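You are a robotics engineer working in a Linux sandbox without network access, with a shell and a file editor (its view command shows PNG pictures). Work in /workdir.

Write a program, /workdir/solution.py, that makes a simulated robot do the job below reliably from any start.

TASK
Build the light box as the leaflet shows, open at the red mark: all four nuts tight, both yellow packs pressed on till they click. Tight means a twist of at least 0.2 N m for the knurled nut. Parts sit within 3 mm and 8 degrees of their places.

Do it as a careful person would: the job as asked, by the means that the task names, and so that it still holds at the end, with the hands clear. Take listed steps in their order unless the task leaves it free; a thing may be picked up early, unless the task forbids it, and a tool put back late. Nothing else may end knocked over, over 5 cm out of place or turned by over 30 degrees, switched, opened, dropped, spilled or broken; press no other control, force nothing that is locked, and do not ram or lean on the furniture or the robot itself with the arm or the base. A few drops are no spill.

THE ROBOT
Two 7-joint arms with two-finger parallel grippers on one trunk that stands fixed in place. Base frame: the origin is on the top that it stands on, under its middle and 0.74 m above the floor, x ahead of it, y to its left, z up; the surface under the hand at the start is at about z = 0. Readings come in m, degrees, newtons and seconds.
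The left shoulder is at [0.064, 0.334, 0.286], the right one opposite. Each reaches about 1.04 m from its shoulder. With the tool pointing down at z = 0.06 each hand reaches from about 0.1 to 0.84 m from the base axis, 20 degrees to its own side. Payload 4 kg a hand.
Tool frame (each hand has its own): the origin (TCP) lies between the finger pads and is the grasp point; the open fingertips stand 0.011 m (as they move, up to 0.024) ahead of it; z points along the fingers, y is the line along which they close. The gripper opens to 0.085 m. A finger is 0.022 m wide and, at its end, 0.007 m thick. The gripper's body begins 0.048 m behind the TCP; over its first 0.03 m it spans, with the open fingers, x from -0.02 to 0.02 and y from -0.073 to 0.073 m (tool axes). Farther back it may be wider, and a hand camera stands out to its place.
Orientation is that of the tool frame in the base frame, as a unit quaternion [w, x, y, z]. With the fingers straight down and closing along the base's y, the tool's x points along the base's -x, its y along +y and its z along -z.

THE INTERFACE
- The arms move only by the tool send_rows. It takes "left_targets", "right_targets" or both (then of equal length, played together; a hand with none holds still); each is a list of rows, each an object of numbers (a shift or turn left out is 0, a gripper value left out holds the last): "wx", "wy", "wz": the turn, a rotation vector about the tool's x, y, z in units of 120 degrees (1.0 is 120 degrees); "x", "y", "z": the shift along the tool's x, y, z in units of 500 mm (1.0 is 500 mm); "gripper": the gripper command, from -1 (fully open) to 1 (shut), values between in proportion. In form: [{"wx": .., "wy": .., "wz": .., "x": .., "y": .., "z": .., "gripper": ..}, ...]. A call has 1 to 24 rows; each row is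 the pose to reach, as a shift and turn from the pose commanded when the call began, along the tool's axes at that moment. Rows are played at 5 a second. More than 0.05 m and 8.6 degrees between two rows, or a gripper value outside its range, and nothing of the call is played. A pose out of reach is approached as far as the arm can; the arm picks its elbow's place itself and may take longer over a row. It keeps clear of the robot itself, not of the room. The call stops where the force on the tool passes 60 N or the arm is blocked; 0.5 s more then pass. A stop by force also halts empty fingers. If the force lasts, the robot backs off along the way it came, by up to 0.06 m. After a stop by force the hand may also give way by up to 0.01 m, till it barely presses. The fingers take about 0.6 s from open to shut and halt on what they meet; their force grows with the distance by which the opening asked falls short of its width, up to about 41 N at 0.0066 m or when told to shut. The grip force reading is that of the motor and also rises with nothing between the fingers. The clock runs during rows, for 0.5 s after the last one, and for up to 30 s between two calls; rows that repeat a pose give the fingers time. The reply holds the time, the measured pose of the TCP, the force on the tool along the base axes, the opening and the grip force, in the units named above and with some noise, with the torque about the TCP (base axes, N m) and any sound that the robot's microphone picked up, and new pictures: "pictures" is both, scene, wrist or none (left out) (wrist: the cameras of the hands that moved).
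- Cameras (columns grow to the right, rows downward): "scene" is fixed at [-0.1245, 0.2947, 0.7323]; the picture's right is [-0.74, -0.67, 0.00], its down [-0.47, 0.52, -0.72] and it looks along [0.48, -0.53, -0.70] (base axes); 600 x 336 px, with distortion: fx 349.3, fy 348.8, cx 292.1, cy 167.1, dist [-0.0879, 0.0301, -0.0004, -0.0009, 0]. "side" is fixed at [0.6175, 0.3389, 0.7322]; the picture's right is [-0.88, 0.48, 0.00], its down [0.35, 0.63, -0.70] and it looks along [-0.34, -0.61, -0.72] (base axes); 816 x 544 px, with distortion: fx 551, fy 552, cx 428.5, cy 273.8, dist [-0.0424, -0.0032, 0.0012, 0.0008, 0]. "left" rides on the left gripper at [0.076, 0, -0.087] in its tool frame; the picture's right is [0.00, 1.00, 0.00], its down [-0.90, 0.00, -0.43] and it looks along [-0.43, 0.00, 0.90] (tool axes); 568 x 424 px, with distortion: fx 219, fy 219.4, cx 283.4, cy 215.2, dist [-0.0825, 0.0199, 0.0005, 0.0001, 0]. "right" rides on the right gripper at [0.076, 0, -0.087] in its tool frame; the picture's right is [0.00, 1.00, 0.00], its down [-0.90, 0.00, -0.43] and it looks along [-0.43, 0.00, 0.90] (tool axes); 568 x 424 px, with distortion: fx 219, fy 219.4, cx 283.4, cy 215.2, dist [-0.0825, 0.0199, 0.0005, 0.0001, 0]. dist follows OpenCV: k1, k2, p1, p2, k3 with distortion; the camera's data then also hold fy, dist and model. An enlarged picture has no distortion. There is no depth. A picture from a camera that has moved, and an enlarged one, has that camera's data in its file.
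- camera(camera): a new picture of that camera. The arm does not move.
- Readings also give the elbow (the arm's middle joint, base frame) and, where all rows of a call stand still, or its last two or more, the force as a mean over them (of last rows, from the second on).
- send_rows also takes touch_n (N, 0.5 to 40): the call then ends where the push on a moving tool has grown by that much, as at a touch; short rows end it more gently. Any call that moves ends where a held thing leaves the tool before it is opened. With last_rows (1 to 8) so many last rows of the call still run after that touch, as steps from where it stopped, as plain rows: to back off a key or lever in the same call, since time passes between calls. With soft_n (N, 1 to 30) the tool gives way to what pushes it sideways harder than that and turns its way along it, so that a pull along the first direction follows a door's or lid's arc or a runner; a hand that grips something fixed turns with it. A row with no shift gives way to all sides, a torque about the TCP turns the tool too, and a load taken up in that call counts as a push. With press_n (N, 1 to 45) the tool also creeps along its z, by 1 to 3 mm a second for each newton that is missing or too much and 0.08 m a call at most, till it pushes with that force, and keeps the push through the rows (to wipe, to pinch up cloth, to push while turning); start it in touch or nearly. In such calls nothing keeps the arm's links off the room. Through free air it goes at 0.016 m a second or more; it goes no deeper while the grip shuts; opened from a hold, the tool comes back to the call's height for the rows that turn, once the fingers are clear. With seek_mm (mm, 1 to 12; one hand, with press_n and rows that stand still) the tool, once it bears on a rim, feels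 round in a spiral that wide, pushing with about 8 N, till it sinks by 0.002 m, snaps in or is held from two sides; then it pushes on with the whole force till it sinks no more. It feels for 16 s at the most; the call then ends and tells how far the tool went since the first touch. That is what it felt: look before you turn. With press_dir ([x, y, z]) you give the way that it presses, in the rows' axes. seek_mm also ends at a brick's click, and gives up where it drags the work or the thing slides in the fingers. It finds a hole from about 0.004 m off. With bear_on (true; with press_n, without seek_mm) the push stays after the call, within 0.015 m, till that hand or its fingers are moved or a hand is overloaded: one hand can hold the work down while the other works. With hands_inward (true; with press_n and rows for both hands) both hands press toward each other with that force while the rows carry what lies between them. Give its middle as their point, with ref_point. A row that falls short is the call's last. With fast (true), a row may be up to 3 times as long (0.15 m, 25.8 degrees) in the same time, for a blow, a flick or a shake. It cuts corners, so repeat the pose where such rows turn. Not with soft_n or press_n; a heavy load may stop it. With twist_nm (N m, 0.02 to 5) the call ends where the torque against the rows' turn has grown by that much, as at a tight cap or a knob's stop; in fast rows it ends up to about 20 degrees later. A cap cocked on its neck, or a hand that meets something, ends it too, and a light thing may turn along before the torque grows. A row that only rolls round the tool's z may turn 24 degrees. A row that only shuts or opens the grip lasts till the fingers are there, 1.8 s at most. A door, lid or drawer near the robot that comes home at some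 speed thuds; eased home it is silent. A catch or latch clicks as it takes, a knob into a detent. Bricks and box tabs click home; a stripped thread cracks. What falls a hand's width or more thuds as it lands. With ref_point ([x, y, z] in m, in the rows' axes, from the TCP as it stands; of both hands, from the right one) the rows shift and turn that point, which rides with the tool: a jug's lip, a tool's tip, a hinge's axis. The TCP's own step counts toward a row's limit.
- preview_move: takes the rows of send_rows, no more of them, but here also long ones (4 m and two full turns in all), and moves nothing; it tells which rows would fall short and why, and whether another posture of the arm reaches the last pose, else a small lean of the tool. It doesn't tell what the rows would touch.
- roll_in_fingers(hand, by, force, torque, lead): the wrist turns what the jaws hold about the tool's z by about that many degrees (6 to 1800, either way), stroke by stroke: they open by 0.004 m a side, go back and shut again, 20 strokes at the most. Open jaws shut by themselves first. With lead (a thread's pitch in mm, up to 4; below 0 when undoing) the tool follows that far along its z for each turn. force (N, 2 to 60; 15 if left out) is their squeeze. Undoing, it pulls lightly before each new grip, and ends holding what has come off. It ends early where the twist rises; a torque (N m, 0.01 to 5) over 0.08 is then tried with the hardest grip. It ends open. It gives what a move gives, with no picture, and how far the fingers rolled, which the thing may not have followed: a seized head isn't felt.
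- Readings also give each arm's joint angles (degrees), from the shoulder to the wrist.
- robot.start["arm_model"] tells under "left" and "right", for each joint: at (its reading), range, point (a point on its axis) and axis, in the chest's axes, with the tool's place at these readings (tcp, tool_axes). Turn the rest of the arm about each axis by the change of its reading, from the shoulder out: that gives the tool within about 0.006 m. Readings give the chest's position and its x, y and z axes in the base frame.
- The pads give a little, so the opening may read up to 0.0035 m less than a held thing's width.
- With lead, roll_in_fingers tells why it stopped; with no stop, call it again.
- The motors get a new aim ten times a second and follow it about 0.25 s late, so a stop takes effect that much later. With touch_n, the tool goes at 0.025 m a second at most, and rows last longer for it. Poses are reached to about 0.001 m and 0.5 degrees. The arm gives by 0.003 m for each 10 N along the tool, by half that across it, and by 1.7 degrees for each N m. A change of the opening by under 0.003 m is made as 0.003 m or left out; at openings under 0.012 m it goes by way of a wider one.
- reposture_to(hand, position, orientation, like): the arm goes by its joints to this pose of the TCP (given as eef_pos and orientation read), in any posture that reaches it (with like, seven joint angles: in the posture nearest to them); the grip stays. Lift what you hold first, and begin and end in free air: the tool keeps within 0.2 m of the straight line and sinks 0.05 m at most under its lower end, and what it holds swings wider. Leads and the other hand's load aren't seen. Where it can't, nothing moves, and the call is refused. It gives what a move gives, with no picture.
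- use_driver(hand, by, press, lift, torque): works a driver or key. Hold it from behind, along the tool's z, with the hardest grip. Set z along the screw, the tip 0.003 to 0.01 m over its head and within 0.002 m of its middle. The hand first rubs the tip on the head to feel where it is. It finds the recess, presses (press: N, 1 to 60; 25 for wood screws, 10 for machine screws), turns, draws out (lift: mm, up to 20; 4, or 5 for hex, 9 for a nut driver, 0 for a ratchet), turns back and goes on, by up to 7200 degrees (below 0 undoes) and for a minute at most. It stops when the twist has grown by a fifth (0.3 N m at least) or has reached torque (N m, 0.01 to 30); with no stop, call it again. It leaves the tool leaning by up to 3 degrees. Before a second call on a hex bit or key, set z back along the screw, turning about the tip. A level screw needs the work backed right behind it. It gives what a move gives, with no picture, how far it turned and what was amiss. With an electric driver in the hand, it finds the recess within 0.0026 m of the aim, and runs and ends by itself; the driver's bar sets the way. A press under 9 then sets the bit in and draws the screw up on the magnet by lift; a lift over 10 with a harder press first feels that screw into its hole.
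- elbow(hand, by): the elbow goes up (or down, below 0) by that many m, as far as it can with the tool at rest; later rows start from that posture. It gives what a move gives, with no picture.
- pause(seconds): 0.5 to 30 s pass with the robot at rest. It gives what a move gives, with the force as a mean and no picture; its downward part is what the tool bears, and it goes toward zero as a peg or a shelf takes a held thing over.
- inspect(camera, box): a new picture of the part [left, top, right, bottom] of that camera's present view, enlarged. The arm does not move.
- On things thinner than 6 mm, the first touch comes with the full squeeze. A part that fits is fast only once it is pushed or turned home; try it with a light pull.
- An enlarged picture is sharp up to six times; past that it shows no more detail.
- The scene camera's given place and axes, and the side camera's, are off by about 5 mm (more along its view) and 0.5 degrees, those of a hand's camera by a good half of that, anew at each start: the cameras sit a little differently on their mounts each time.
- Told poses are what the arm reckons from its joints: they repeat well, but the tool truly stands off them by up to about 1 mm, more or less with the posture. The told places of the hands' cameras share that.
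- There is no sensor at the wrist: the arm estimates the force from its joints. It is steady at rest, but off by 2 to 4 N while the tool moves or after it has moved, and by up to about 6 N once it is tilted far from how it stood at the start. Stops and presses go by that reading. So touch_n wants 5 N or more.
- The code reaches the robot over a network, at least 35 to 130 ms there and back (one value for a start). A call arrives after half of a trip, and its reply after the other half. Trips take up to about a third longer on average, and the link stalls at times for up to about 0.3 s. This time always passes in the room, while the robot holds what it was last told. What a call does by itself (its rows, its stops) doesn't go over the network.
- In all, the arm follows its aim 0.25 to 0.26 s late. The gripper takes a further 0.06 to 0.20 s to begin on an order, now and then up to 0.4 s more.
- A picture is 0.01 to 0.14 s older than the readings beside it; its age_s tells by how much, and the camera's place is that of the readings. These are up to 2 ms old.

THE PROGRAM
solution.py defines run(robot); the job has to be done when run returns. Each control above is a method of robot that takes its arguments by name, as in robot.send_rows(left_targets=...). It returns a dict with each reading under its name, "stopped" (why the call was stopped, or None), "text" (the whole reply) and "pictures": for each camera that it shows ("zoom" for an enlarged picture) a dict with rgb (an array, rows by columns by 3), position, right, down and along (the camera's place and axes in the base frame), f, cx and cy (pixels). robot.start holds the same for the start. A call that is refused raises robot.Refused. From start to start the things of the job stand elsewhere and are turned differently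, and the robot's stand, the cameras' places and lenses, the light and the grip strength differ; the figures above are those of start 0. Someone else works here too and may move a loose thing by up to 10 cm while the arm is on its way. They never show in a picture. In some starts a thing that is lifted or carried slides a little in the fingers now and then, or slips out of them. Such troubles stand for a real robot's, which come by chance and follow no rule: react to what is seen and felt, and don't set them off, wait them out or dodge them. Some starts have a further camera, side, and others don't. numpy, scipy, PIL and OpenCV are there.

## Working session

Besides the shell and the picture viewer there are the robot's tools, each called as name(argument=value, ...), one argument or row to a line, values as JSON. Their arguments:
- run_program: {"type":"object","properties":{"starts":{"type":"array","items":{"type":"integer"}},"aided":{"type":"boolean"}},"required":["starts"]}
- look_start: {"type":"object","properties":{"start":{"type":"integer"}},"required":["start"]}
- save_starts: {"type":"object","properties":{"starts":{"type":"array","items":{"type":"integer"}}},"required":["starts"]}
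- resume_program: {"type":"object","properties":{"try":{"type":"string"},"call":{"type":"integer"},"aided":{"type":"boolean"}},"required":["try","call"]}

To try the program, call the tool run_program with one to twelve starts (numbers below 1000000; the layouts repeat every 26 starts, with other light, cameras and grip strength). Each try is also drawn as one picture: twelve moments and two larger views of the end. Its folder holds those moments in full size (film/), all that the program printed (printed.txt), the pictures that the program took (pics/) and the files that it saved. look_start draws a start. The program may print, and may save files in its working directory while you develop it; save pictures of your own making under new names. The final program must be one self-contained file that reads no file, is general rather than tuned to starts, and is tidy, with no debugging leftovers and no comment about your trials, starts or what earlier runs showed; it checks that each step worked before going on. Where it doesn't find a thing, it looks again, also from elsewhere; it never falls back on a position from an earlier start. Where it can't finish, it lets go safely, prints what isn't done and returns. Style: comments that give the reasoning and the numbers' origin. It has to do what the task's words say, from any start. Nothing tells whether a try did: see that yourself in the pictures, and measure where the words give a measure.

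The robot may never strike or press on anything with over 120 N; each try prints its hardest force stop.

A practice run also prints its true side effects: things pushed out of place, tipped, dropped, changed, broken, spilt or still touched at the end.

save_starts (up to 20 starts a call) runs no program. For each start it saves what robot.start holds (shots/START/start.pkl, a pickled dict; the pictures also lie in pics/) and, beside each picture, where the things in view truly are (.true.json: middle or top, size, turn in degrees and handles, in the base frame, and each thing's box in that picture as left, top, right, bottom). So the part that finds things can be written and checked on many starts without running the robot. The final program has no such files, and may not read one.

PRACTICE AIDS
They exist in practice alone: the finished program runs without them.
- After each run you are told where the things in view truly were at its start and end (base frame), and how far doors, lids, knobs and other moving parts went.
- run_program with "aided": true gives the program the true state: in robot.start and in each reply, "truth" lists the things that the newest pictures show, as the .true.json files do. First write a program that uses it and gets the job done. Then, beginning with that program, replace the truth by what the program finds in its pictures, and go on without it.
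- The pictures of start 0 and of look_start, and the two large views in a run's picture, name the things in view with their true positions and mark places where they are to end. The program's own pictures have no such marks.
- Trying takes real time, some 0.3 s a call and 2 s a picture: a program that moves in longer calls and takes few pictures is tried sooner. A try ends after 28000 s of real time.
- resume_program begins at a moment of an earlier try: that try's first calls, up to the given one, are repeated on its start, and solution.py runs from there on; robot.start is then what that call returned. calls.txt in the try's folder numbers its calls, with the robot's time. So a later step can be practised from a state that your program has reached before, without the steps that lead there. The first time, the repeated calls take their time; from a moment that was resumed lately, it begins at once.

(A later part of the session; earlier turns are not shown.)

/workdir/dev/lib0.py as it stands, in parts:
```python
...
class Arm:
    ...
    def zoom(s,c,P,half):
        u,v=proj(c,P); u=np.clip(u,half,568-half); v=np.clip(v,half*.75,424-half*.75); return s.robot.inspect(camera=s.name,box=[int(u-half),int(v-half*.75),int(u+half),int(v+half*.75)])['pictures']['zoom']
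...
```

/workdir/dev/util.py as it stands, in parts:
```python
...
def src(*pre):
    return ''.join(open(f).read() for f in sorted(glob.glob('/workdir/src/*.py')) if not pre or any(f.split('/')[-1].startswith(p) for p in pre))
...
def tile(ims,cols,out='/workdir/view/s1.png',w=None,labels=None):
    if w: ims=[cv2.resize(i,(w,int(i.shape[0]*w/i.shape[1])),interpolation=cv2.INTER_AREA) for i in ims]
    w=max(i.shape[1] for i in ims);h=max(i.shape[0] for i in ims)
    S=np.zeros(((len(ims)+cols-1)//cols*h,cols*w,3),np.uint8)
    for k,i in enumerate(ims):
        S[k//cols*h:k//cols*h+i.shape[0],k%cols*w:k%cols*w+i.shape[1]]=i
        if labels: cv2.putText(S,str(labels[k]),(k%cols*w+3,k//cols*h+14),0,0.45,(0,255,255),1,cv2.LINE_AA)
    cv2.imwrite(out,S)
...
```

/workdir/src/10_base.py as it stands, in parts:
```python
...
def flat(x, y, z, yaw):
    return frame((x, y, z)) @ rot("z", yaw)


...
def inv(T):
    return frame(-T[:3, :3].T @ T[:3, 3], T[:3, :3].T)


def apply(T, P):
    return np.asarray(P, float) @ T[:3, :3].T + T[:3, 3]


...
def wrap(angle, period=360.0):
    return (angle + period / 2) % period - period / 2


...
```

```bash
cd /workdir && cat src/30_vision.py dev/x2.py dev/util.py dev/t_cal.py
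```

```text
# ---------------------------------------------------------------- pictures

class View:
    """A picture with its camera.  mount is the measured error of the told camera place."""

    def __init__(self, picture, mount=np.eye(4), hand=None, blockers=()):
        self.rgb = np.asarray(picture["rgb"], np.float32)
        self.size = np.array(self.rgb.shape[1::-1])
        self.focal = np.array([picture["f"], picture.get("fy", picture["f"])])
        self.centre = np.array([picture["cx"], picture["cy"]])
        self.dist = picture.get("dist", np.zeros(5))
        axes = np.array([picture[k] for k in ("right", "down", "along")]).T
        self.told = frame(picture["position"], Rotation.from_matrix(axes).as_matrix())
        self.mount, self.hand, self.blockers = mount, hand, list(blockers)
        self._slopes = {}

    @property
    def pose(self):
        return self.told @ self.mount

    def project(self, P):
        Q = apply(inv(self.pose), P)
        depth = np.maximum(Q[..., 2], 1e-6)
        # The lens formula folds back far outside the picture, so clip there.
        x, y = np.clip(Q[..., 0] / depth, -2.2, 2.2), np.clip(Q[..., 1] / depth, -2.2, 2.2)
        k1, k2, p1, p2 = self.dist[:4]
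        r = x * x + y * y
        g = 1 + k1 * r + k2 * r * r
        return np.stack([x * g + 2 * p1 * x * y + p2 * (r + 2 * x * x),
                         y * g + p1 * (r + 2 * y * y) + 2 * p2 * x * y], -1) * self.focal + self.centre

    def shows(self, P, others=(), border=4):
        uv = self.project(P)
        seen = ((uv > border) & (uv < self.size - 1 - border)).all(-1)
        eye = self.pose[:3, 3]
        for shape, T, grow in [(s, T, 1.5 * MM) for s, T in self.blockers] + list(others):
            back = inv(T)
            for solid in shape.solids:
                seen[seen] = ~solid.hides(apply(back, eye), apply(back, P[seen]), grow)
        return seen

    def slopes(self, level):
        """Gradients of brightness and of two colour ratios at 1/2**level of the size.
        Ratios don't change in a shadow, so they count more than brightness."""
        if level not in self._slopes:
            small = cv2.GaussianBlur(self.rgb, (0, 0), 0.8)
            for _ in range(level):
                small = cv2.pyrDown(small)
            r, g, b = np.moveaxis(np.log(small + 20), -1, 0)
            layers = np.dstack([g, 2.5 * (r - g), 2 * (g - b)])
            self._slopes[level] = np.stack([cv2.Sobel(layers, cv2.CV_32F, *d, scale=1 / 8)
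                                            for d in ((1, 0), (0, 1))], -1)
        return self._slopes[level]


def sample(image, uv):
    flat_uv = np.float32(uv).reshape(len(uv), -1, 2)
    got = cv2.remap(image, flat_uv[..., 0], flat_uv[..., 1], cv2.INTER_LINEAR, borderMode=cv2.BORDER_REPLICATE)
    return got.reshape(uv.shape[:-1] + image.shape[2:])


def outline_in(view, shape, T, axes, others):
    """The shape's visible edge points: pixels, edge normals, and how the pixels
    move with each of the given twists of the shape."""
    P, along, face1, face2 = np.moveaxis(shape.points, 1, 0)
    ray = unit(apply(inv(T), view.pose[:3, 3]) - P)
    keep = np.maximum((face1 * ray).sum(1), (face2 * ray).sum(1)) > 0.02
    keep &= np.abs((along * ray).sum(1)) < 0.985
    P, along = P[keep], along[keep]
    keep = view.shows(apply(T, P), [(shape, T, -0.6 * MM)] + [(s, S, 1 * MM) for s, S in others])
    P, along = P[keep], along[keep]
    uv = view.project(apply(T, P))
    tangent = unit(view.project(apply(T, P + along * 1e-4)) - uv)
    moves = [(view.project(apply(T @ twist(a * 1e-4), P)) - uv) / 1e-4 for a in axes]
    return uv, tangent[:, ::-1] * [1, -1], np.stack(moves, -1)


def edge_strength(view, level, uv, normal):
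    """0 to 1: how clearly an edge with this normal runs through each pixel."""
    slopes = view.slopes(level)
    at = np.clip(np.rint(uv / 2 ** level).astype(int), 0, np.array(slopes.shape[1::-1]) - 1)
    g = slopes[at[..., 1], at[..., 0]]
    nx, ny = np.float32(normal[..., :1]), np.float32(normal[..., 1:])
    across = np.sqrt(((g[..., 0] * nx + g[..., 1] * ny) ** 2).sum(-1))
    along = np.sqrt(((g[..., 1] * nx - g[..., 0] * ny) ** 2).sum(-1))
    net = np.maximum(across - along, 0)
    return net / (net + 0.06)


def nearest_edges(view, uv, normal, reach):
    """For each point the sub-pixel distance to the best edge across it, and whether there is one."""
    steps = np.arange(-reach - 1.5, reach + 1.6, 0.5)
    tangent = normal[:, ::-1] * [1, -1]
    line = uv[:, None] + steps[:, None] * normal[:, None]
    profile = sum(sample(view.rgb, line + t * tangent[:, None]) for t in (-2, -1, 0, 1, 2)) / 5
    change = profile[:, 4:] + profile[:, 3:-1] - profile[:, 1:-3] - profile[:, :-4]
    slope = np.linalg.norm(change, axis=-1) / 3
    left, mid, right = slope[:, :-2], slope[:, 1:-1], slope[:, 2:]
    steps = steps[3:-3]
    merit = np.where((mid >= left) & (mid > right), np.sqrt(mid), 0) * np.exp(-0.7 * (steps / reach) ** 2)
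    i, k = np.arange(len(uv)), merit.argmax(1)
    a, b, c = left[i, k], mid[i, k], right[i, k]
    offset = steps[k] + 0.25 * (a - c) / np.minimum(a - 2 * b + c, -1e-6)
    # Grain gives slopes of about one grey level a pixel.
    return offset, (merit[i, k] > 0) & (b > 2.0 + 0.008 * profile.mean((1, 2)))


X, Y, Z, ROLL, PITCH, YAW = np.eye(6)
DEG = np.radians(1)


class Fit:
    def __init__(self, pose, quality, count):
        self.pose, self.quality, self.count = pose, quality, count


def search(views, shape, T, freedom, others):
    """Coarse-to-fine search of the pose over the ranges in freedom; the few best poses."""
    axes, ranges = np.array([a for a, _ in freedom]), np.array([r for _, r in freedom])
    seen = [(v,) + outline_in(v, shape, T, axes, others) for v in views]
    seen = [(v, uv[::k], n[::k], J[::k]) for v, uv, n, J in seen if len(uv) for k in [1 + len(uv) // 160]]
    if not seen:
        return []
    pixels = np.sqrt(np.mean(np.concatenate([(J ** 2).sum(1) for _, _, _, J in seen]), 0))
    level = 0
    while level < 4 and np.prod(2 * np.ceil(ranges * pixels / 2 ** level / 1.5) + 1) > 5000:
        level += 1
    step = 1.5 * 2 ** level / pixels
    grid = [np.linspace(-r, r, 2 * int(np.ceil(r / s)) + 1) * (r > 0.4 * s) for r, s in zip(ranges, step)]
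    tries = np.stack(np.meshgrid(*[np.unique(g) for g in grid]), -1).reshape(-1, len(axes))
    around = np.stack(np.meshgrid(*[(-1, 0, 1)] * len(axes)), -1).reshape(-1, len(axes))
    while True:
        score = sum(edge_strength(v, level, uv + np.einsum("nik,mk->mni", J, tries), n).sum(1)
                    for v, uv, n, J in seen)
        best = []
        for k in np.argsort(-score)[:300]:
            if len(best) < 6 and all(np.abs((tries[k] - b) / step).max() > 1.6 for b in best):
                best.append(tries[k])
        if level == 0:
            return [T @ twist(b @ axes) for b in best[:3]]
        level, step = level - 1, step / 2
        tries = np.concatenate([b + around * step for b in best])


def refine(views, shape, T, freedom, others):
    axes, ranges = np.array([a for a, _ in freedom]), np.array([r for _, r in freedom])
    quality = count = 0
    for reach in (4, 3, 2.5, 2, 2):
        rows = [(np.einsum("ni,nik->nk", n, J),) + nearest_edges(v, uv, n, reach)
                for v in views for uv, n, J in [outline_in(v, shape, T, axes, others)] if len(uv)]
        if not rows:
            return Fit(T, 0, 0)
        A, offset, found = (np.concatenate(c) for c in zip(*rows))
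        move = np.zeros(len(axes))
        for _ in range(4):
            w = found / (1 + ((offset - A @ move) / (0.3 * reach)) ** 2) ** 2
            # The weak prior keeps a freedom that the picture says nothing about where it was.
            move = np.linalg.solve((A.T * w) @ A + np.diag(9 / ranges ** 2), (A.T * w) @ offset)
        T = T @ twist(move @ axes)
        quality, count = np.mean(found & (np.abs(offset - A @ move) < 1.2)), len(offset)
    return Fit(T, quality, count)


def fit(views, shape, T, freedom, others=()):
    """Lay a shape's edges on those in the pictures.  freedom lists (twist, range) in
    the shape's own axes; quality is the share of its visible edge points that lie on an edge."""
    fits = [refine(views, shape, S, freedom, others) for S in search(views, shape, T, freedom, others)]
    return max(fits, key=lambda f: f.quality, default=Fit(T, 0, 0))


def on_table(reach, turn=0.0):
    return [(X, reach), (Y, reach)] + ([(YAW, turn * DEG)] if turn else [])
import pickle,time
SH=np.array([0.06,-0.33,0.286])
def joints(T,side=1):
    S=SH*[1,side,1]
    W=T[:3,3]-0.3095*T[:3,2]-S
    az=np.degrees(np.arctan2(W[1],W[0]));d=np.linalg.norm(W);a,b=0.4208,0.3143
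    j4=180-np.degrees(np.arccos(np.clip((a*a+b*b-d*d)/(2*a*b),-1,1)))
    j2=np.degrees(np.arccos(W[2]/d)-np.arccos(np.clip((a*a+d*d-b*b)/(2*a*d),-1,1)))
    M=(inv(rot('z',az)@rot('y',j2+j4))@T@rot('z',180))[:3,:3]
    e=Rotation.from_matrix(M).as_euler('ZYZ',degrees=True)
    if abs(e[0])>90: e=np.array([wrap(e[0]+180),-e[1],wrap(e[2]+180)])
    return np.array([az*side,j2,0,j4,-e[0]*side,e[1],-e[2]*side])
def run(robot):
    st=dict(robot.start); log=[]
    def rp(T,hand='right'):
        q=joints(T,1 if hand=='right' else -1)
        x,y,z,w=Rotation.from_matrix(T[:3,:3]).as_quat()
        r=robot.reposture_to(hand=hand,position=T[:3,3].tolist(),orientation=[w,x,y,z],like=q.tolist())
        st.update(r); print(np.round(q),r[hand+'_joint angles'],r['clock'],r['stopped'])
    def pic(tag,box=None):
        c=(robot.camera(camera='right')['pictures']['right'] if box is None else robot.inspect(camera='right',box=box)['pictures']['zoom'])
        log.append((tag,c,{k:v for k,v in st.items() if k.startswith('right')})); return c
    truth=robot.start['truth']
    rp(hand_pose([0.3,0.55,0.36],40),'left')
    for p,yaw in (([0.45,-0.30,0.36],0),([0.25,-0.30,0.36],0),([0.22,0.0,0.36],0),([0.45,0.02,0.34],0)):
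        rp(hand_pose(p,yaw)); pic('survey')
    b=[t for t in truth if t['name']=='light box base'][0]
    x,y,_=b['centre']; az=np.degrees(np.arctan2(y+0.33,x-0.06))
    for dy,z in ((-135,0.21),(-45,0.21),(45,0.21),(135,0.21)):
        rp(hand_pose([x,y,z],az+dy)); pic('cal'); pic('calz',[134,50,434,274])
    pickle.dump((truth,log),open('log.pkl','wb'))
import pickle,sys,glob,time,json
import numpy as np,cv2
np.set_printoptions(precision=2,suppress=True,linewidth=200)
def src(*pre):
    return ''.join(open(f).read() for f in sorted(glob.glob('/workdir/src/*.py')) if not pre or any(f.split('/')[-1].startswith(p) for p in pre))
def draw(view,items,scale=1,crop=False):
    im=np.clip(view.rgb[...,::-1],0,255).astype(np.uint8); im=cv2.resize(im,None,fx=scale,fy=scale,interpolation=cv2.INTER_CUBIC)
    for shape,T,col in items:
        uv,n,J=outline_in(view,shape,T,np.eye(6)[:1],[])
        for u,v in (uv+0.5)*scale-0.5: cv2.circle(im,(int(round(u*8)),int(round(v*8))),6,col,-1,cv2.LINE_AA,3)
    return im
def tile(ims,cols,out='/workdir/view/s1.png',w=None,labels=None):
    if w: ims=[cv2.resize(i,(w,int(i.shape[0]*w/i.shape[1])),interpolation=cv2.INTER_AREA) for i in ims]
    w=max(i.shape[1] for i in ims);h=max(i.shape[0] for i in ims)
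    S=np.zeros(((len(ims)+cols-1)//cols*h,cols*w,3),np.uint8)
    for k,i in enumerate(ims):
        S[k//cols*h:k//cols*h+i.shape[0],k%cols*w:k%cols*w+i.shape[1]]=i
        if labels: cv2.putText(S,str(labels[k]),(k%cols*w+3,k//cols*h+14),0,0.45,(0,255,255),1,cv2.LINE_AA)
    cv2.imwrite(out,S)
def loadpic(f):
    c=json.load(open(f.replace('.png','.json'))); c['rgb']=cv2.imread(f)[...,::-1]
    return {k:(np.array(v) if isinstance(v,list) else v) for k,v in c.items()}
def ortho(view,T,x0,x1,y0,y1,z,res=0.1e-3,grid=1e-3,gain=1.0):
    xs=np.arange(x0,x1,res);ys=np.arange(y1,y0,-res)
    P=np.stack(list(np.meshgrid(xs,ys))+[np.full((len(ys),len(xs)),z)],-1)
    im=np.clip(sample(view.rgb,view.project(apply(T,P)))[...,::-1]*gain,0,255).astype(np.uint8).copy()
    for x in np.arange(np.ceil(x0/grid),x1/grid):
        u=int(round((x*grid-x0)/res)); big=int(x)%5==0
        cv2.line(im,(u,0),(u,12 if big else 5),(0,255,255),1)
        if big: cv2.putText(im,'%g'%(x*grid*1e3),(u+2,22),0,.35,(0,255,255),1)
    for y in np.arange(np.ceil(y0/grid),y1/grid):
        v=int(round((y1-y*grid)/res)); big=int(y)%5==0
        cv2.line(im,(0,v),(12 if big else 5,v),(0,255,255),1)
        if big: cv2.putText(im,'%g'%(y*grid*1e3),(14,v+4),0,.35,(0,255,255),1)
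    return im
def fitdims(views,make,p0,names=None,reach=(6,4,3,2,2)):
    """make(p)->list of (shape,T)"""
    p=np.array(p0,float)
    for r in reach:
        A=[];b=[]
        items=make(p); alts=[make(p+np.eye(len(p))[k]*1e-2) for k in range(len(p))]
        for v in views:
            for i,(sh,T) in enumerate(items):
                P,al,f1,f2=np.moveaxis(sh.points,1,0); ray=unit(apply(inv(T),v.pose[:3,3])-P)
                keep=(np.maximum((f1*ray).sum(1),(f2*ray).sum(1))>0.02)&(np.abs((al*ray).sum(1))<0.985)
                keep&=v.shows(apply(T,P),[(s,S,-0.6e-3) for s,S in items])
                if not keep.any(): continue
                uv=v.project(apply(T,P[keep])); t=unit(v.project(apply(T,P[keep]+al[keep]*1e-4))-uv); n=t[:,::-1]*[1,-1]
                J=np.stack([((v.project(apply(a[i][1],a[i][0].points[keep,0]))-uv)*n).sum(1)/1e-2 for a in alts],1)
                o,f=nearest_edges(v,uv,n,r); A.append(J[f]);b.append(o[f])
        A=np.concatenate(A);b=np.concatenate(b);m=np.zeros(len(p))
        for _ in range(5):
            w=1/(1+((b-A@m)/(0.3*r))**2)**2; m=np.linalg.solve((A.T*w)@A+np.eye(len(p))*0.05,(A.T*w)@b)
        p+=m
    print(dict(zip(names.split(),np.round(p,2).tolist())),'n',len(b),'med',round(float(np.median(np.abs(b-A@m))),2))
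    return p
exec(open('/workdir/dev/util.py').read()); exec(src('1','2','30'))
from scipy.optimize import least_squares
B=Shape().block(rectangle(.21,.16),0,.01,6*MM)
ims=[]
for s in (1,2,6,9,10,12,13,24):
    t,log=pickle.load(open(f'/workdir/runs/008_start{s}/log.pkl','rb'))
    b=[x for x in t if x['name']=='light box base'][0]; T0=flat(*b['centre'][:2],0,b['yaw'])
    vs=[View(c) for tag,c,_ in log if tag=='calz']; obs=[]
    C=np.c_[rectangle(.21,.16),[.01]*4]
    t0=time.time()
    for v in vs:
        f=fit([v],B,T0,on_table(.008,2)+[(Z,.006)])
        f2=refine([v],B,f.pose,on_table(.008,2)+[(Z,.006),(ROLL,DEG),(PITCH,DEG)],[])
        obs.append(v.project(apply(f2.pose,C)))
        #print(round(f.quality,2),round(f2.quality,2),untwist(inv(T0)@f2.pose)*[1e3,1e3,1e3,57.3,57.3,57.3])
    def res(p):
        T=T0@twist(np.r_[p[6:8],0,p[8:11]]); r=[]
        for v,o in zip(vs,obs):
            v.mount=twist(p[:6]); r.append((v.project(apply(T,C))-o).ravel())
        return np.r_[np.concatenate(r)/0.2,p[:3]/.003,p[3:6]/(.25*DEG)]
    R=least_squares(res,np.zeros(11),x_scale=1e-3);p=R.x
    print(s,'mount',p[:3]*1e3,np.degrees(p[3:6]),'base',p[6:8]*1e3,np.degrees(p[8:]),'rms px',round(np.std(R.fun[:32])*.2,2),round(f2.quality,2),round(time.time()-t0,1))
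    T=T0@twist(np.r_[p[6:8],0,p[8:11]])
    pickle.dump((twist(p[:6]),T),open(f'/workdir/runs/008_start{s}/cal.pkl','wb'))
    if s in(1,10): ims+=[draw(v,[(B,T,(0,0,255))],1.5) for v in vs[:2]]
tile(ims,2)
```

View /workdir/start0/pics/000_side.png

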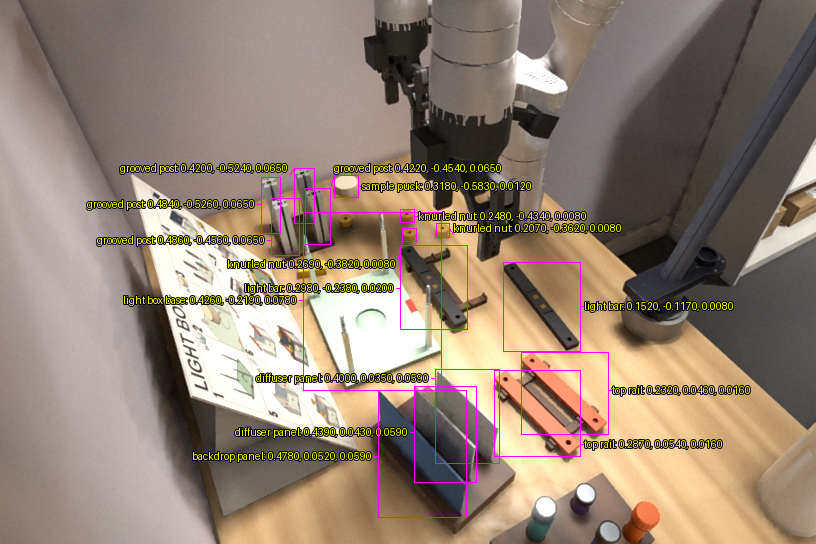

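```bash
cd /workdir && head -60 dev/layouts.txt | cut -c1-900 | head -12; ls runs/006_start1/pics | head -50; ls runs/008_start1 runs/008_start1/pics; cat dev/lib0.py
```

```text
== start 0 L [0.3748, -0.0294, 0.3495] R [0.276, -0.3679, 0.2898] chest [0.0, -0.0001, 0.2857] ['scene', 'right', 'left', 'side']
   backdrop panel 0.478,0.052,0.059 y-78 [0.164, 0.003, 0.108]
   diffuser panel 0.400,0.035,0.059 y-78 | 0.439,0.043,0.059 y-78 [0.114, 0.003, 0.108]
   grooved post 0.420,-0.524,0.065 y-92 | 0.422,-0.454,0.065 y-92 | 0.484,-0.526,0.065 y-92 | 0.486,-0.456,0.065 y-92 [0.024, 0.024, 0.11]
   knurled nut 0.207,-0.362,0.008 y105 | 0.248,-0.434,0.008 y54 | 0.269,-0.382,0.008 y88 [0.027, 0.026, 0.016]
   light bar 0.152,-0.117,0.008 y86 | 0.298,-0.238,0.020 y-91 [0.204, 0.024, 0.016]
   light box base 0.426,-0.219,0.078 y-93 [0.21, 0.16, 0.156]
   sample puck 0.318,-0.583,0.012 y-4 [0.05, 0.05, 0.024]
   top rail 0.232,0.046,0.016 y-82 | 0.287,0.054,0.016 y-82 [0.154, 0.024, 0.008]
== start 1 L [0.5435, -0.0036, 0.3081] R [0.3796, -0.4992, 0.3073] chest [-0.0, 0.0002, 0.2858] ['scene', 'right', 'left', 'side']
   backdrop panel 0.496,0.018,0.059 y-86 [0.164, 0.003, 0.108]
   diffuser panel 0.416,0.013,0.059 y-86 | 0.456,0.015,0.059 y-86 [0.114, 0.003, 0.108]
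000_left.json
000_left.png
000_right.json
000_right.png
000_scene.json
000_scene.png
000_side.json
000_side.png
011_right.json
011_right.png
012_zoom.json
012_zoom.png
021_right.json
021_right.png
022_zoom.json
022_zoom.png
023_zoom.json
023_zoom.png
031_right.json
031_right.png
032_zoom.json
032_zoom.png
041_right.json
041_right.png
042_zoom.json
042_zoom.png
043_zoom.json
043_zoom.png
052_right.json
052_right.png
053_zoom.json
053_zoom.png
054_zoom.json
054_zoom.png
062_right.json
062_right.png
063_zoom.json
063_zoom.png
072_right.json
072_right.png
073_zoom.json
073_zoom.png
081_right.json
081_right.png
082_zoom.json
082_zoom.png
083_zoom.json
083_zoom.png
runs/008_start1:
cal.pkl
calls.txt
film
film.png
log.pkl
pics
printed.txt
solution.py

runs/008_start1/pics:
000_left.json
000_left.png
000_right.json
000_right.png
000_scene.json
000_scene.png
000_side.json
000_side.png
005_right.json
005_right.png
007_right.json
007_right.png
010_right.json
010_right.png
012_right.json
012_right.png
015_right.json
015_right.png
016_zoom.json
016_zoom.png
019_right.json
019_right.png
020_zoom.json
020_zoom.png
023_right.json
023_right.png
024_zoom.json
024_zoom.png
027_right.json
027_right.png
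028_zoom.json
028_zoom.png
import numpy as np, cv2, time, pickle
from scipy.spatial.transform import Rotation as Rot
DOWN=np.diag([-1.,1.,-1.])
def Rz(d): return Rot.from_euler('z',d,degrees=True).as_matrix()
def tool(yaw,pitch=0,roll=0): return Rz(yaw)@DOWN@Rot.from_euler('yx',[pitch,roll],degrees=True).as_matrix()
def qmat(q): return Rot.from_quat([q[1],q[2],q[3],q[0]]).as_matrix()
def yaw_of(R): return np.degrees(np.arctan2(-R[0,1],R[1,1]))
class Arm:
    def __init__(s,robot,name,st):
        s.robot,s.name,s.st=robot,name,st
    @property
    def p(s): return np.array(s.st[s.name+'_eef_pos'])
    @property
    def R(s): return qmat(s.st[s.name+'_orientation'])
    def show(s,tag=''):
        n=s.name;t=s.st
        print(tag,'t',t['clock'],'p',t[n+'_eef_pos'],'yaw %.2f'%yaw_of(s.R),'z',np.round(s.R[:,2],4),'F',t[n+'_contact_force'],'T',t[n+'_wrist_torque'],'w',t[n+'_grip_width'],t[n+'_grip_force'],'j',t[n+'_joint angles'],t.get('stopped'))
    def call(s,fn,**k):
        r=getattr(s.robot,fn)(**k); s.st.update(r); return r
    def rows(s,p=None,R=None,turn=None,step=0.04,ang=8.,grip=None,hold=0):
        p0,R0=s.p,s.R
        d=np.zeros(3) if p is None else R0.T@(np.array(p)-p0)
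        w=np.zeros(3) if R is None else Rot.from_matrix(R0.T@R).as_rotvec(degrees=True)
        if turn is not None: w=np.array([0,0,-turn],float)
        n=max(1,int(np.ceil(max(np.linalg.norm(d)/step,np.linalg.norm(w)/ang))))
        out=[]
        for i in list(range(1,n+1))+[n]*hold:
            a=d*i/n/0.5;b=w*i/n/120
            r=dict(x=a[0],y=a[1],z=a[2],wx=b[0],wy=b[1],wz=b[2])
            if grip is not None:r['gripper']=grip
            out.append({k:float(v) for k,v in r.items()})
        return out
    def send(s,rows,**k):
        return s.call('send_rows',**{s.name+'_targets':rows},**k)
    def go(s,p=None,R=None,step=0.04,grip=None,hold=0,**k):
        for _ in range(5):
            rows=s.rows(p,R,step=step,grip=grip,hold=hold)
            r=s.send(rows[:24],**k)
            if len(rows)<=24 or r['stopped']: break
        return r
    def turn(s,d):
        return s.send(s.rows(turn=d,ang=20))
    def grip(s,w,**k):
        return s.send([{'gripper':float(np.clip(1-2*w/0.085,-1,1))}],**k)
    def pic(s): return s.robot.camera(camera=s.name)['pictures'][s.name]
    def zoom(s,c,P,half):
        u,v=proj(c,P); u=np.clip(u,half,568-half); v=np.clip(v,half*.75,424-half*.75); return s.robot.inspect(camera=s.name,box=[int(u-half),int(v-half*.75),int(u+half),int(v+half*.75)])['pictures']['zoom']
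def proj(c,P):
    d=np.array(P)-c['position']; z=d@c['along']; x=d@c['right']/z; y=d@c['down']/z
    if 'dist' in c:
        k1,k2,p1,p2,k3=c['dist']; r=x*x+y*y; g=1+k1*r+k2*r*r
        x,y=x*g+2*p1*x*y+p2*(r+2*x*x),y*g+p1*(r+2*y*y)+2*p2*x*y
    return np.stack([c['cx']+c['f']*x,c['cy']+c.get('fy',c['f'])*y],-1)
def arms(robot):
    st=dict(robot.start); return Arm(robot,'left',st),Arm(robot,'right',st)
def quat(R):
    q=Rot.from_matrix(R).as_quat(); return [float(q[3]),float(q[0]),float(q[1]),float(q[2])]
def fk(model,q,chest=np.array([0,0,0.2858])):
    R=np.eye(3);t=np.zeros(3);pts=[];axs=[]
    for a,p,d in zip(model['axis'],model['point'],np.array(q)-model['at']):
        a=R@np.array(a);p=R@np.array(p)+t;pts.append(p+chest);axs.append(a)
        Q=Rot.from_rotvec(a/np.linalg.norm(a)*d,degrees=True).as_matrix()
        R=Q@R;t=Q@(t-p)+p
    return R@np.array(model['tcp'])+t+chest,R@np.array(model['tool_axes']).T,np.array(pts),np.array(axs)
def ik(model,p,R,q0):
    from scipy.optimize import least_squares
    def f(q):
        a,b,_,_=fk(model,q)
        return np.r_[(a-p)*1000,Rot.from_matrix(b.T@R).as_rotvec(degrees=True)*5,q[2]*0.1]
    return least_squares(f,np.array(q0,float)).x
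```

```bash
cd /workdir && cat > /tmp/a.py <<'E'
exec(open('/workdir/dev/util.py').read())
fs=sorted(glob.glob('runs/006_start1/pics/*zoom.png'))
tile([cv2.imread(f) for f in fs],4,w=400,labels=[f[-12:-9] for f in fs])
E
python /tmp/a.py
```

```text
(no output)
```

View /workdir/view/s1.png

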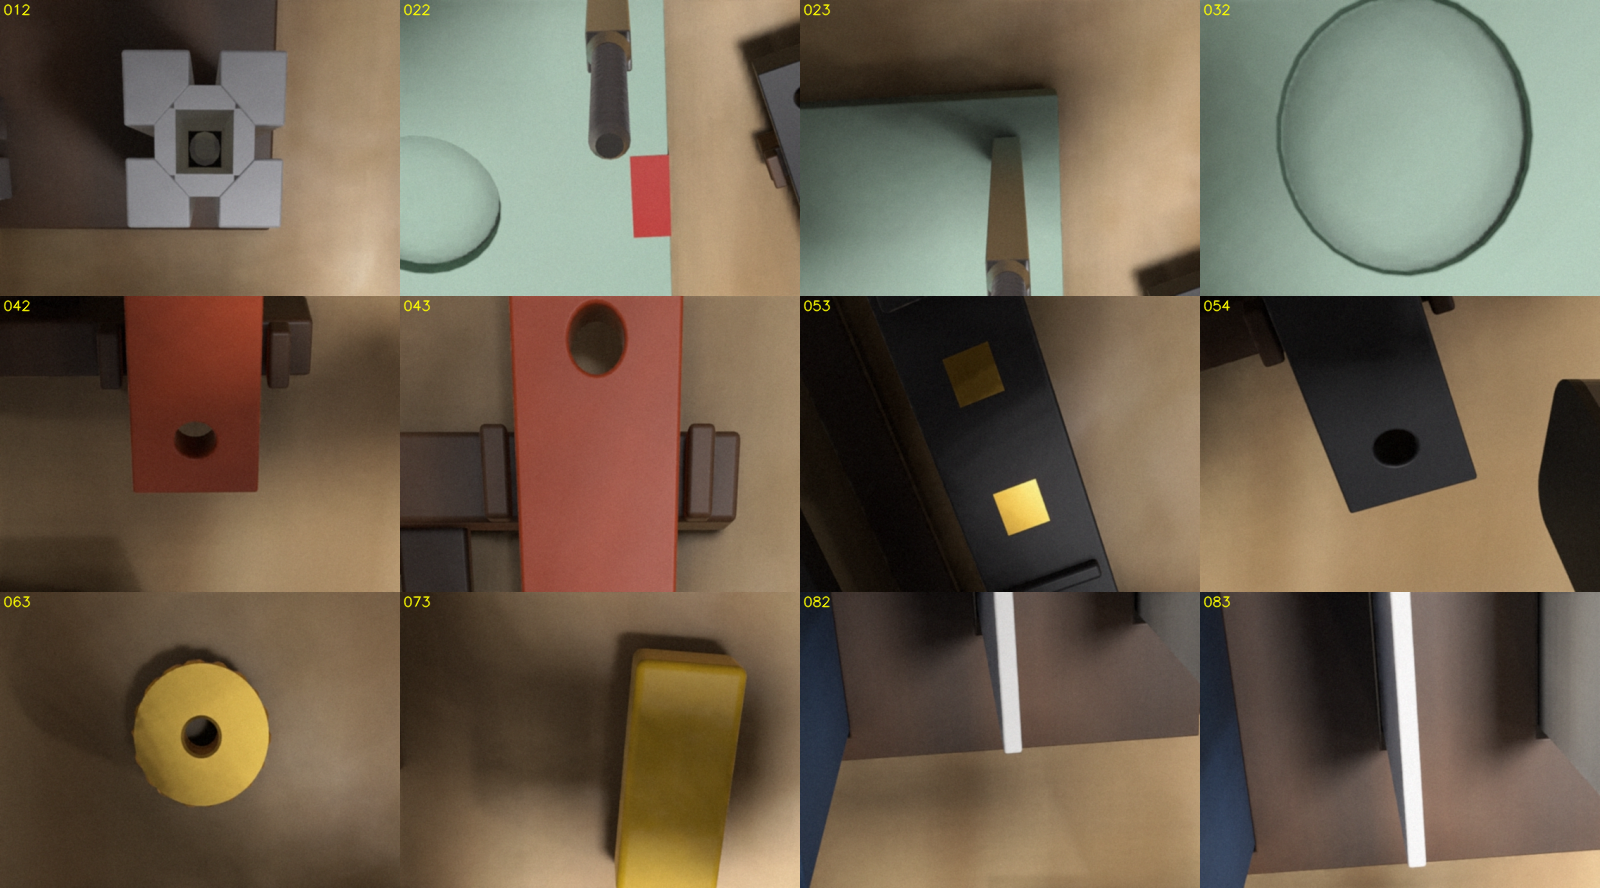

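```bash
cd /workdir && cat > /tmp/a.py <<'E'
exec(open('/workdir/dev/util.py').read()); exec(src('1','2','30'))
s=pickle.load(open('shots/0/start.pkl','rb'))
print(s['arm_model']['right']['range'])
import re
for k in range(26):
    things={}
    for f in glob.glob(f'shots/{k}/pics/*.true.json'):
        t=json.load(open(f)); t=t if isinstance(t,list) else t.get('things',t)
        for x in t:
            things[(x['name'],tuple(x['centre']))]=x
    b=[x for x in things.values() if x['name']=='light box base'][0]; B=flat(*b['centre'][:2],0,b['yaw'])
    out=f"{k} base {b['centre'][:2]} {b['yaw']}"
    for x in things.values():
        if x['name'] in('light bar',):
            p=apply(inv(B),x['centre'])*1e3; out+=' | bar (%.0f %.0f z%.0f) %d d%.2f'%(*p,wrap(x['yaw']-b['yaw'],180),np.hypot(x['centre'][0]-.06,x['centre'][1]+.33))
    for n in ('sample puck','knurled nut'):
      out+=' | '+n[-4:]
      for x in things.values():
        if x['name']==n:
            p=apply(inv(B),x['centre'])*1e3; out+=' %.0f/%.2f'%(np.hypot(max(abs(p[0])-105,0),max(abs(p[1])-80,0)),np.hypot(x['centre'][0]-.06,x['centre'][1]+.33))
    print(out)
E
python /tmp/a.py
```

```text
[[-175.0, 175.0], [-126.0, 126.0], [-175.0, 175.0], [2.0, 145.0], [-175.0, 175.0], [-117.0, 117.0], [-175.0, 175.0]]
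0 base [0.426, -0.219] -93.0 | bar (-88 -279 z8) -1 d0.23 | bar (26 -127 z20) 2 d0.26 | puck 264/0.36 |  nut 140/0.15 147/0.21 95/0.22
1 base [0.414, -0.236] -87.0 | bar (-33 -201 z20) 18 d0.19 | bar (-49 -149 z20) 18 d0.24 | puck 204/0.57 |  nut 199/0.09 163/0.16 86/0.20
2 base [0.424, -0.24] 84.0 | bar (74 262 z8) -3 d0.22 | bar (-239 246 z8) 15 d0.15 | puck 238/0.38 |  nut 51/0.23 126/0.17 98/0.23
3 base [0.42, -0.216] 90.0 | bar (-18 177 z20) 4 d0.21 | bar (-69 275 z8) -2 d0.10 | puck 277/0.34 |  nut 193/0.26 49/0.38 110/0.21
4 base [0.358, -0.296] -87.0 | bar (-34 -192 z20) 8 d0.12 | bar (-42 -139 z20) 8 d0.17 | puck 223/0.39 |  nut 238/0.15 110/0.15 53/0.21
5 base [0.427, -0.018] -88.0 | bar (-8 -209 z20) -4 d0.35 | bar (-4 -155 z20) -4 d0.38 | puck 209/0.34 |  nut 257/0.14 252/0.24 99/0.27
6 base [0.424, -0.13] -94.0 | bar (-11 -191 z20) 0 d0.28 | bar (55 -281 z8) -22 d0.18 | puck 232/0.39 |  nut 51/0.25 279/0.10 106/0.19
7 base [0.422, -0.125] -82.0 | bar (-123 -245 z8) -10 d0.31 | bar (-15 -127 z20) -8 d0.31 | puck 266/0.43 |  nut 162/0.15 182/0.16 173/0.19
8 base [0.435, -0.025] -90.0 | bar (-12 -220 z20) 32 d0.35 | bar (-41 -174 z20) 32 d0.40 | puck 292/0.18 |  nut 216/0.15 233/0.26 130/0.23
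9 base [0.415, -0.042] -90.0 | bar (-37 -177 z20) -4 d0.37 | bar (-34 -123 z20) -4 d0.40 | puck 240/0.45 |  nut 148/0.20 258/0.21 96/0.24
10 base [0.426, -0.014] -93.0 | bar (-19 -190 z20) -10 d0.39 | bar (-64 -279 z8) -4 d0.41 | puck 306/0.13 |  nut 200/0.26 222/0.19 165/0.30
11 base [0.418, -0.223] -91.0 | bar (-15 -174 z20) 4 d0.22 | bar (-19 -121 z20) 4 d0.27 | puck 169/0.11 |  nut 219/0.34 285/0.14 101/0.20
12 base [0.408, -0.311] -90.0 | bar (-0 -176 z20) 1 d0.17 | bar (152 -183 z8) -89 d0.21 | puck 268/0.43 |  nut 137/0.26 240/0.20 94/0.30
13 base [0.42, -0.22] -77.0 | bar (-33 -187 z20) -13 d0.20 | bar (105 -289 z8) -8 d0.12 | puck 190/0.16 |  nut 161/0.20 248/0.27 92/0.23
14 base [0.414, -0.224] -99.0 | bar (70 -246 z8) 10 d0.12 | bar (16 -138 z20) 9 d0.24 | puck 238/0.35 |  nut 108/0.17 257/0.30 77/0.23
15 base [0.411, -0.05] -95.0 | bar (35 -191 z20) 6 d0.31 | bar (30 -137 z20) 6 d0.34 | puck 174/0.23 |  nut 248/0.23 258/0.11 95/0.23
16 base [0.403, -0.009] -92.0 | bar (-10 -208 z20) -9 d0.36 | bar (-2 -155 z20) -9 d0.38 | puck 247/0.50 |  nut 182/0.18 277/0.15 88/0.28
17 base [0.44, -0.058] -90.0 | bar (-12 -224 z20) 1 d0.32 | bar (-50 -279 z8) -3 d0.34 | puck 192/0.43 |  nut 78/0.28 178/0.17 115/0.32
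18 base [0.419, -0.02] -99.0 | bar (33 -231 z20) -4 d0.34 | bar (38 -177 z20) -4 d0.35 | puck 225/0.36 |  nut 199/0.17 110/0.23 157/0.29
19 base [0.422, -0.038] -97.0 | bar (-3 -204 z20) 16 d0.36 | bar (-19 -152 z20) 16 d0.39 | puck 192/0.25 |  nut 146/0.19 231/0.11 100/0.24
20 base [0.403, -0.178] -89.0 | bar (-1 -173 z20) -1 d0.23 | bar (-182 -229 z8) 0 d0.35 | puck 238/0.46 |  nut 179/0.15 217/0.10 61/0.22
21 base [0.433, -0.184] -87.0 | bar (-35 -210 z20) -3 d0.23 | bar (-275 -245 z8) -6 d0.42 | puck 243/0.11 |  nut 167/0.18 147/0.15 101/0.23
22 base [0.433, -0.025] -92.0 | bar (-11 -213 z20) 12 d0.36 | bar (-21 -161 z20) 12 d0.39 | puck 230/0.28 |  nut 249/0.14 258/0.10 109/0.24
23 base [0.415, -0.015] -85.0 | bar (-42 -227 z20) -16 d0.36 | bar (-27 -175 z20) -16 d0.37 | puck 228/0.37 |  nut 244/0.25 246/0.11 72/0.28
24 base [0.414, -0.325] -96.0 | bar (-146 -275 z8) -10 d0.20 | bar (233 -235 z8) -77 d0.22 | puck 238/0.50 |  nut 147/0.34 250/0.36 143/0.16
25 base [0.412, -0.296] -89.0 | bar (-50 -228 z20) 2 d0.15 | bar (-297 -238 z8) 10 d0.34 | puck 201/0.60 |  nut 43/0.23 129/0.27 72/0.22
```

```bash
cd /workdir && cat runs/008_start1/pics/016_zoom.json; echo; cat runs/008_start1/pics/015_right.json; echo; cat runs/008_start1/calls.txt | head -8 | cut -c1-300; python - <<'E'
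import pickle,numpy as np
t,log=pickle.load(open('runs/008_start1/log.pkl','rb'))
print({k:v for k,v in log[4][1].items() if k!='rgb'}); print(log[4][2])
s=pickle.load(open('shots/0/start.pkl','rb'))
print(s['arm_model']['right'])
E
```

```text
{"position": [0.3751, -0.3005, 0.295], "right": [-0.8647, 0.5024, -0.0004], "down": [0.453, 0.7801, 0.4316], "along": [0.2172, 0.3731, -0.9021], "f": 385.0, "cx": 282.8, "cy": 313.0, "age_s": 0.022}
{"position": [0.3751, -0.3005, 0.295], "right": [-0.8646, 0.5025, -0.0003], "down": [0.4531, 0.78, 0.4316], "along": [0.2172, 0.3731, -0.9021], "f": 219.0, "cx": 283.4, "cy": 215.2, "fy": 219.4, "dist": [-0.0825, 0.0199, 0.0005, 0.0001, 0], "model": "radial", "age_s": 0.038}
1 7.6 s reposture_to
2 15.5 s reposture_to
3 15.6 s camera
4 17.6 s reposture_to
5 17.6 s camera
6 21.1 s reposture_to
7 21.2 s camera
8 23.4 s reposture_to
{'position': array([ 0.3751, -0.3005,  0.295 ]), 'right': array([-8.646e-01,  5.025e-01, -3.000e-04]), 'down': array([0.4531, 0.78  , 0.4316]), 'along': array([ 0.2172,  0.3731, -0.9021]), 'f': 219.0, 'cx': 283.4, 'cy': 215.2, 'fy': 219.4, 'dist': array([-0.0825,  0.0199,  0.0005,  0.0001,  0.    ]), 'model': 'radial', 'age_s': 0.038}
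{'right_eef_pos': [0.414, -0.2356, 0.2099], 'right_orientation': [0.001, -0.499, 0.866, 0.0], 'right_contact_force': [-0.4, 0.0, 0.1], 'right_wrist_torque': [0.0, 0.12, -0.07], 'right_grip_width': 0.0852, 'right_grip_force': 0.0, 'right_joint angles': [15.5, 14.3, 1.1, 109.3, -0.5, 56.3, -134.3], 'right_elbow': [0.1621, -0.3069, 0.6938]}
{'at': [-95.53, -26.5, -53.4, 118.02, -21.37, 79.32, -130.69], 'range': [[-175.0, 175.0], [-126.0, 126.0], [-175.0, 175.0], [2.0, 145.0], [-175.0, 175.0], [-117.0, 117.0], [-175.0, 175.0]], 'point': [[0.06, -0.33, -0.1283], [0.0546, -0.3295, 0.0], [0.0573, -0.2354, 0.1883], [0.0706, -0.1378, 0.3743], [0.2082, -0.2891, 0.3333], [0.2761, -0.368, 0.3137], [0.2762, -0.3678, 0.1462]], 'axis': [[0.0, 0.0, 1.0], [0.9953, -0.0964, 0.0], [-0.043, -0.4441, -0.895], [0.6626, 0.6577, -0.3582], [-0.6398, 0.7457, 0.1857], [0.7589, 0.6512, -0.0001], [0.0003, -0.0002, 1.0]], 'slides': [False, False, False, False, False, False, False], 'tcp': [0.2762, -0.3678, 0.0042], 'tool_axes': [[-1.0, 0.001, 0.0003], [0.001, 1.0, 0.0002], [-0.0003, 0.0002, -1.0]]}
```

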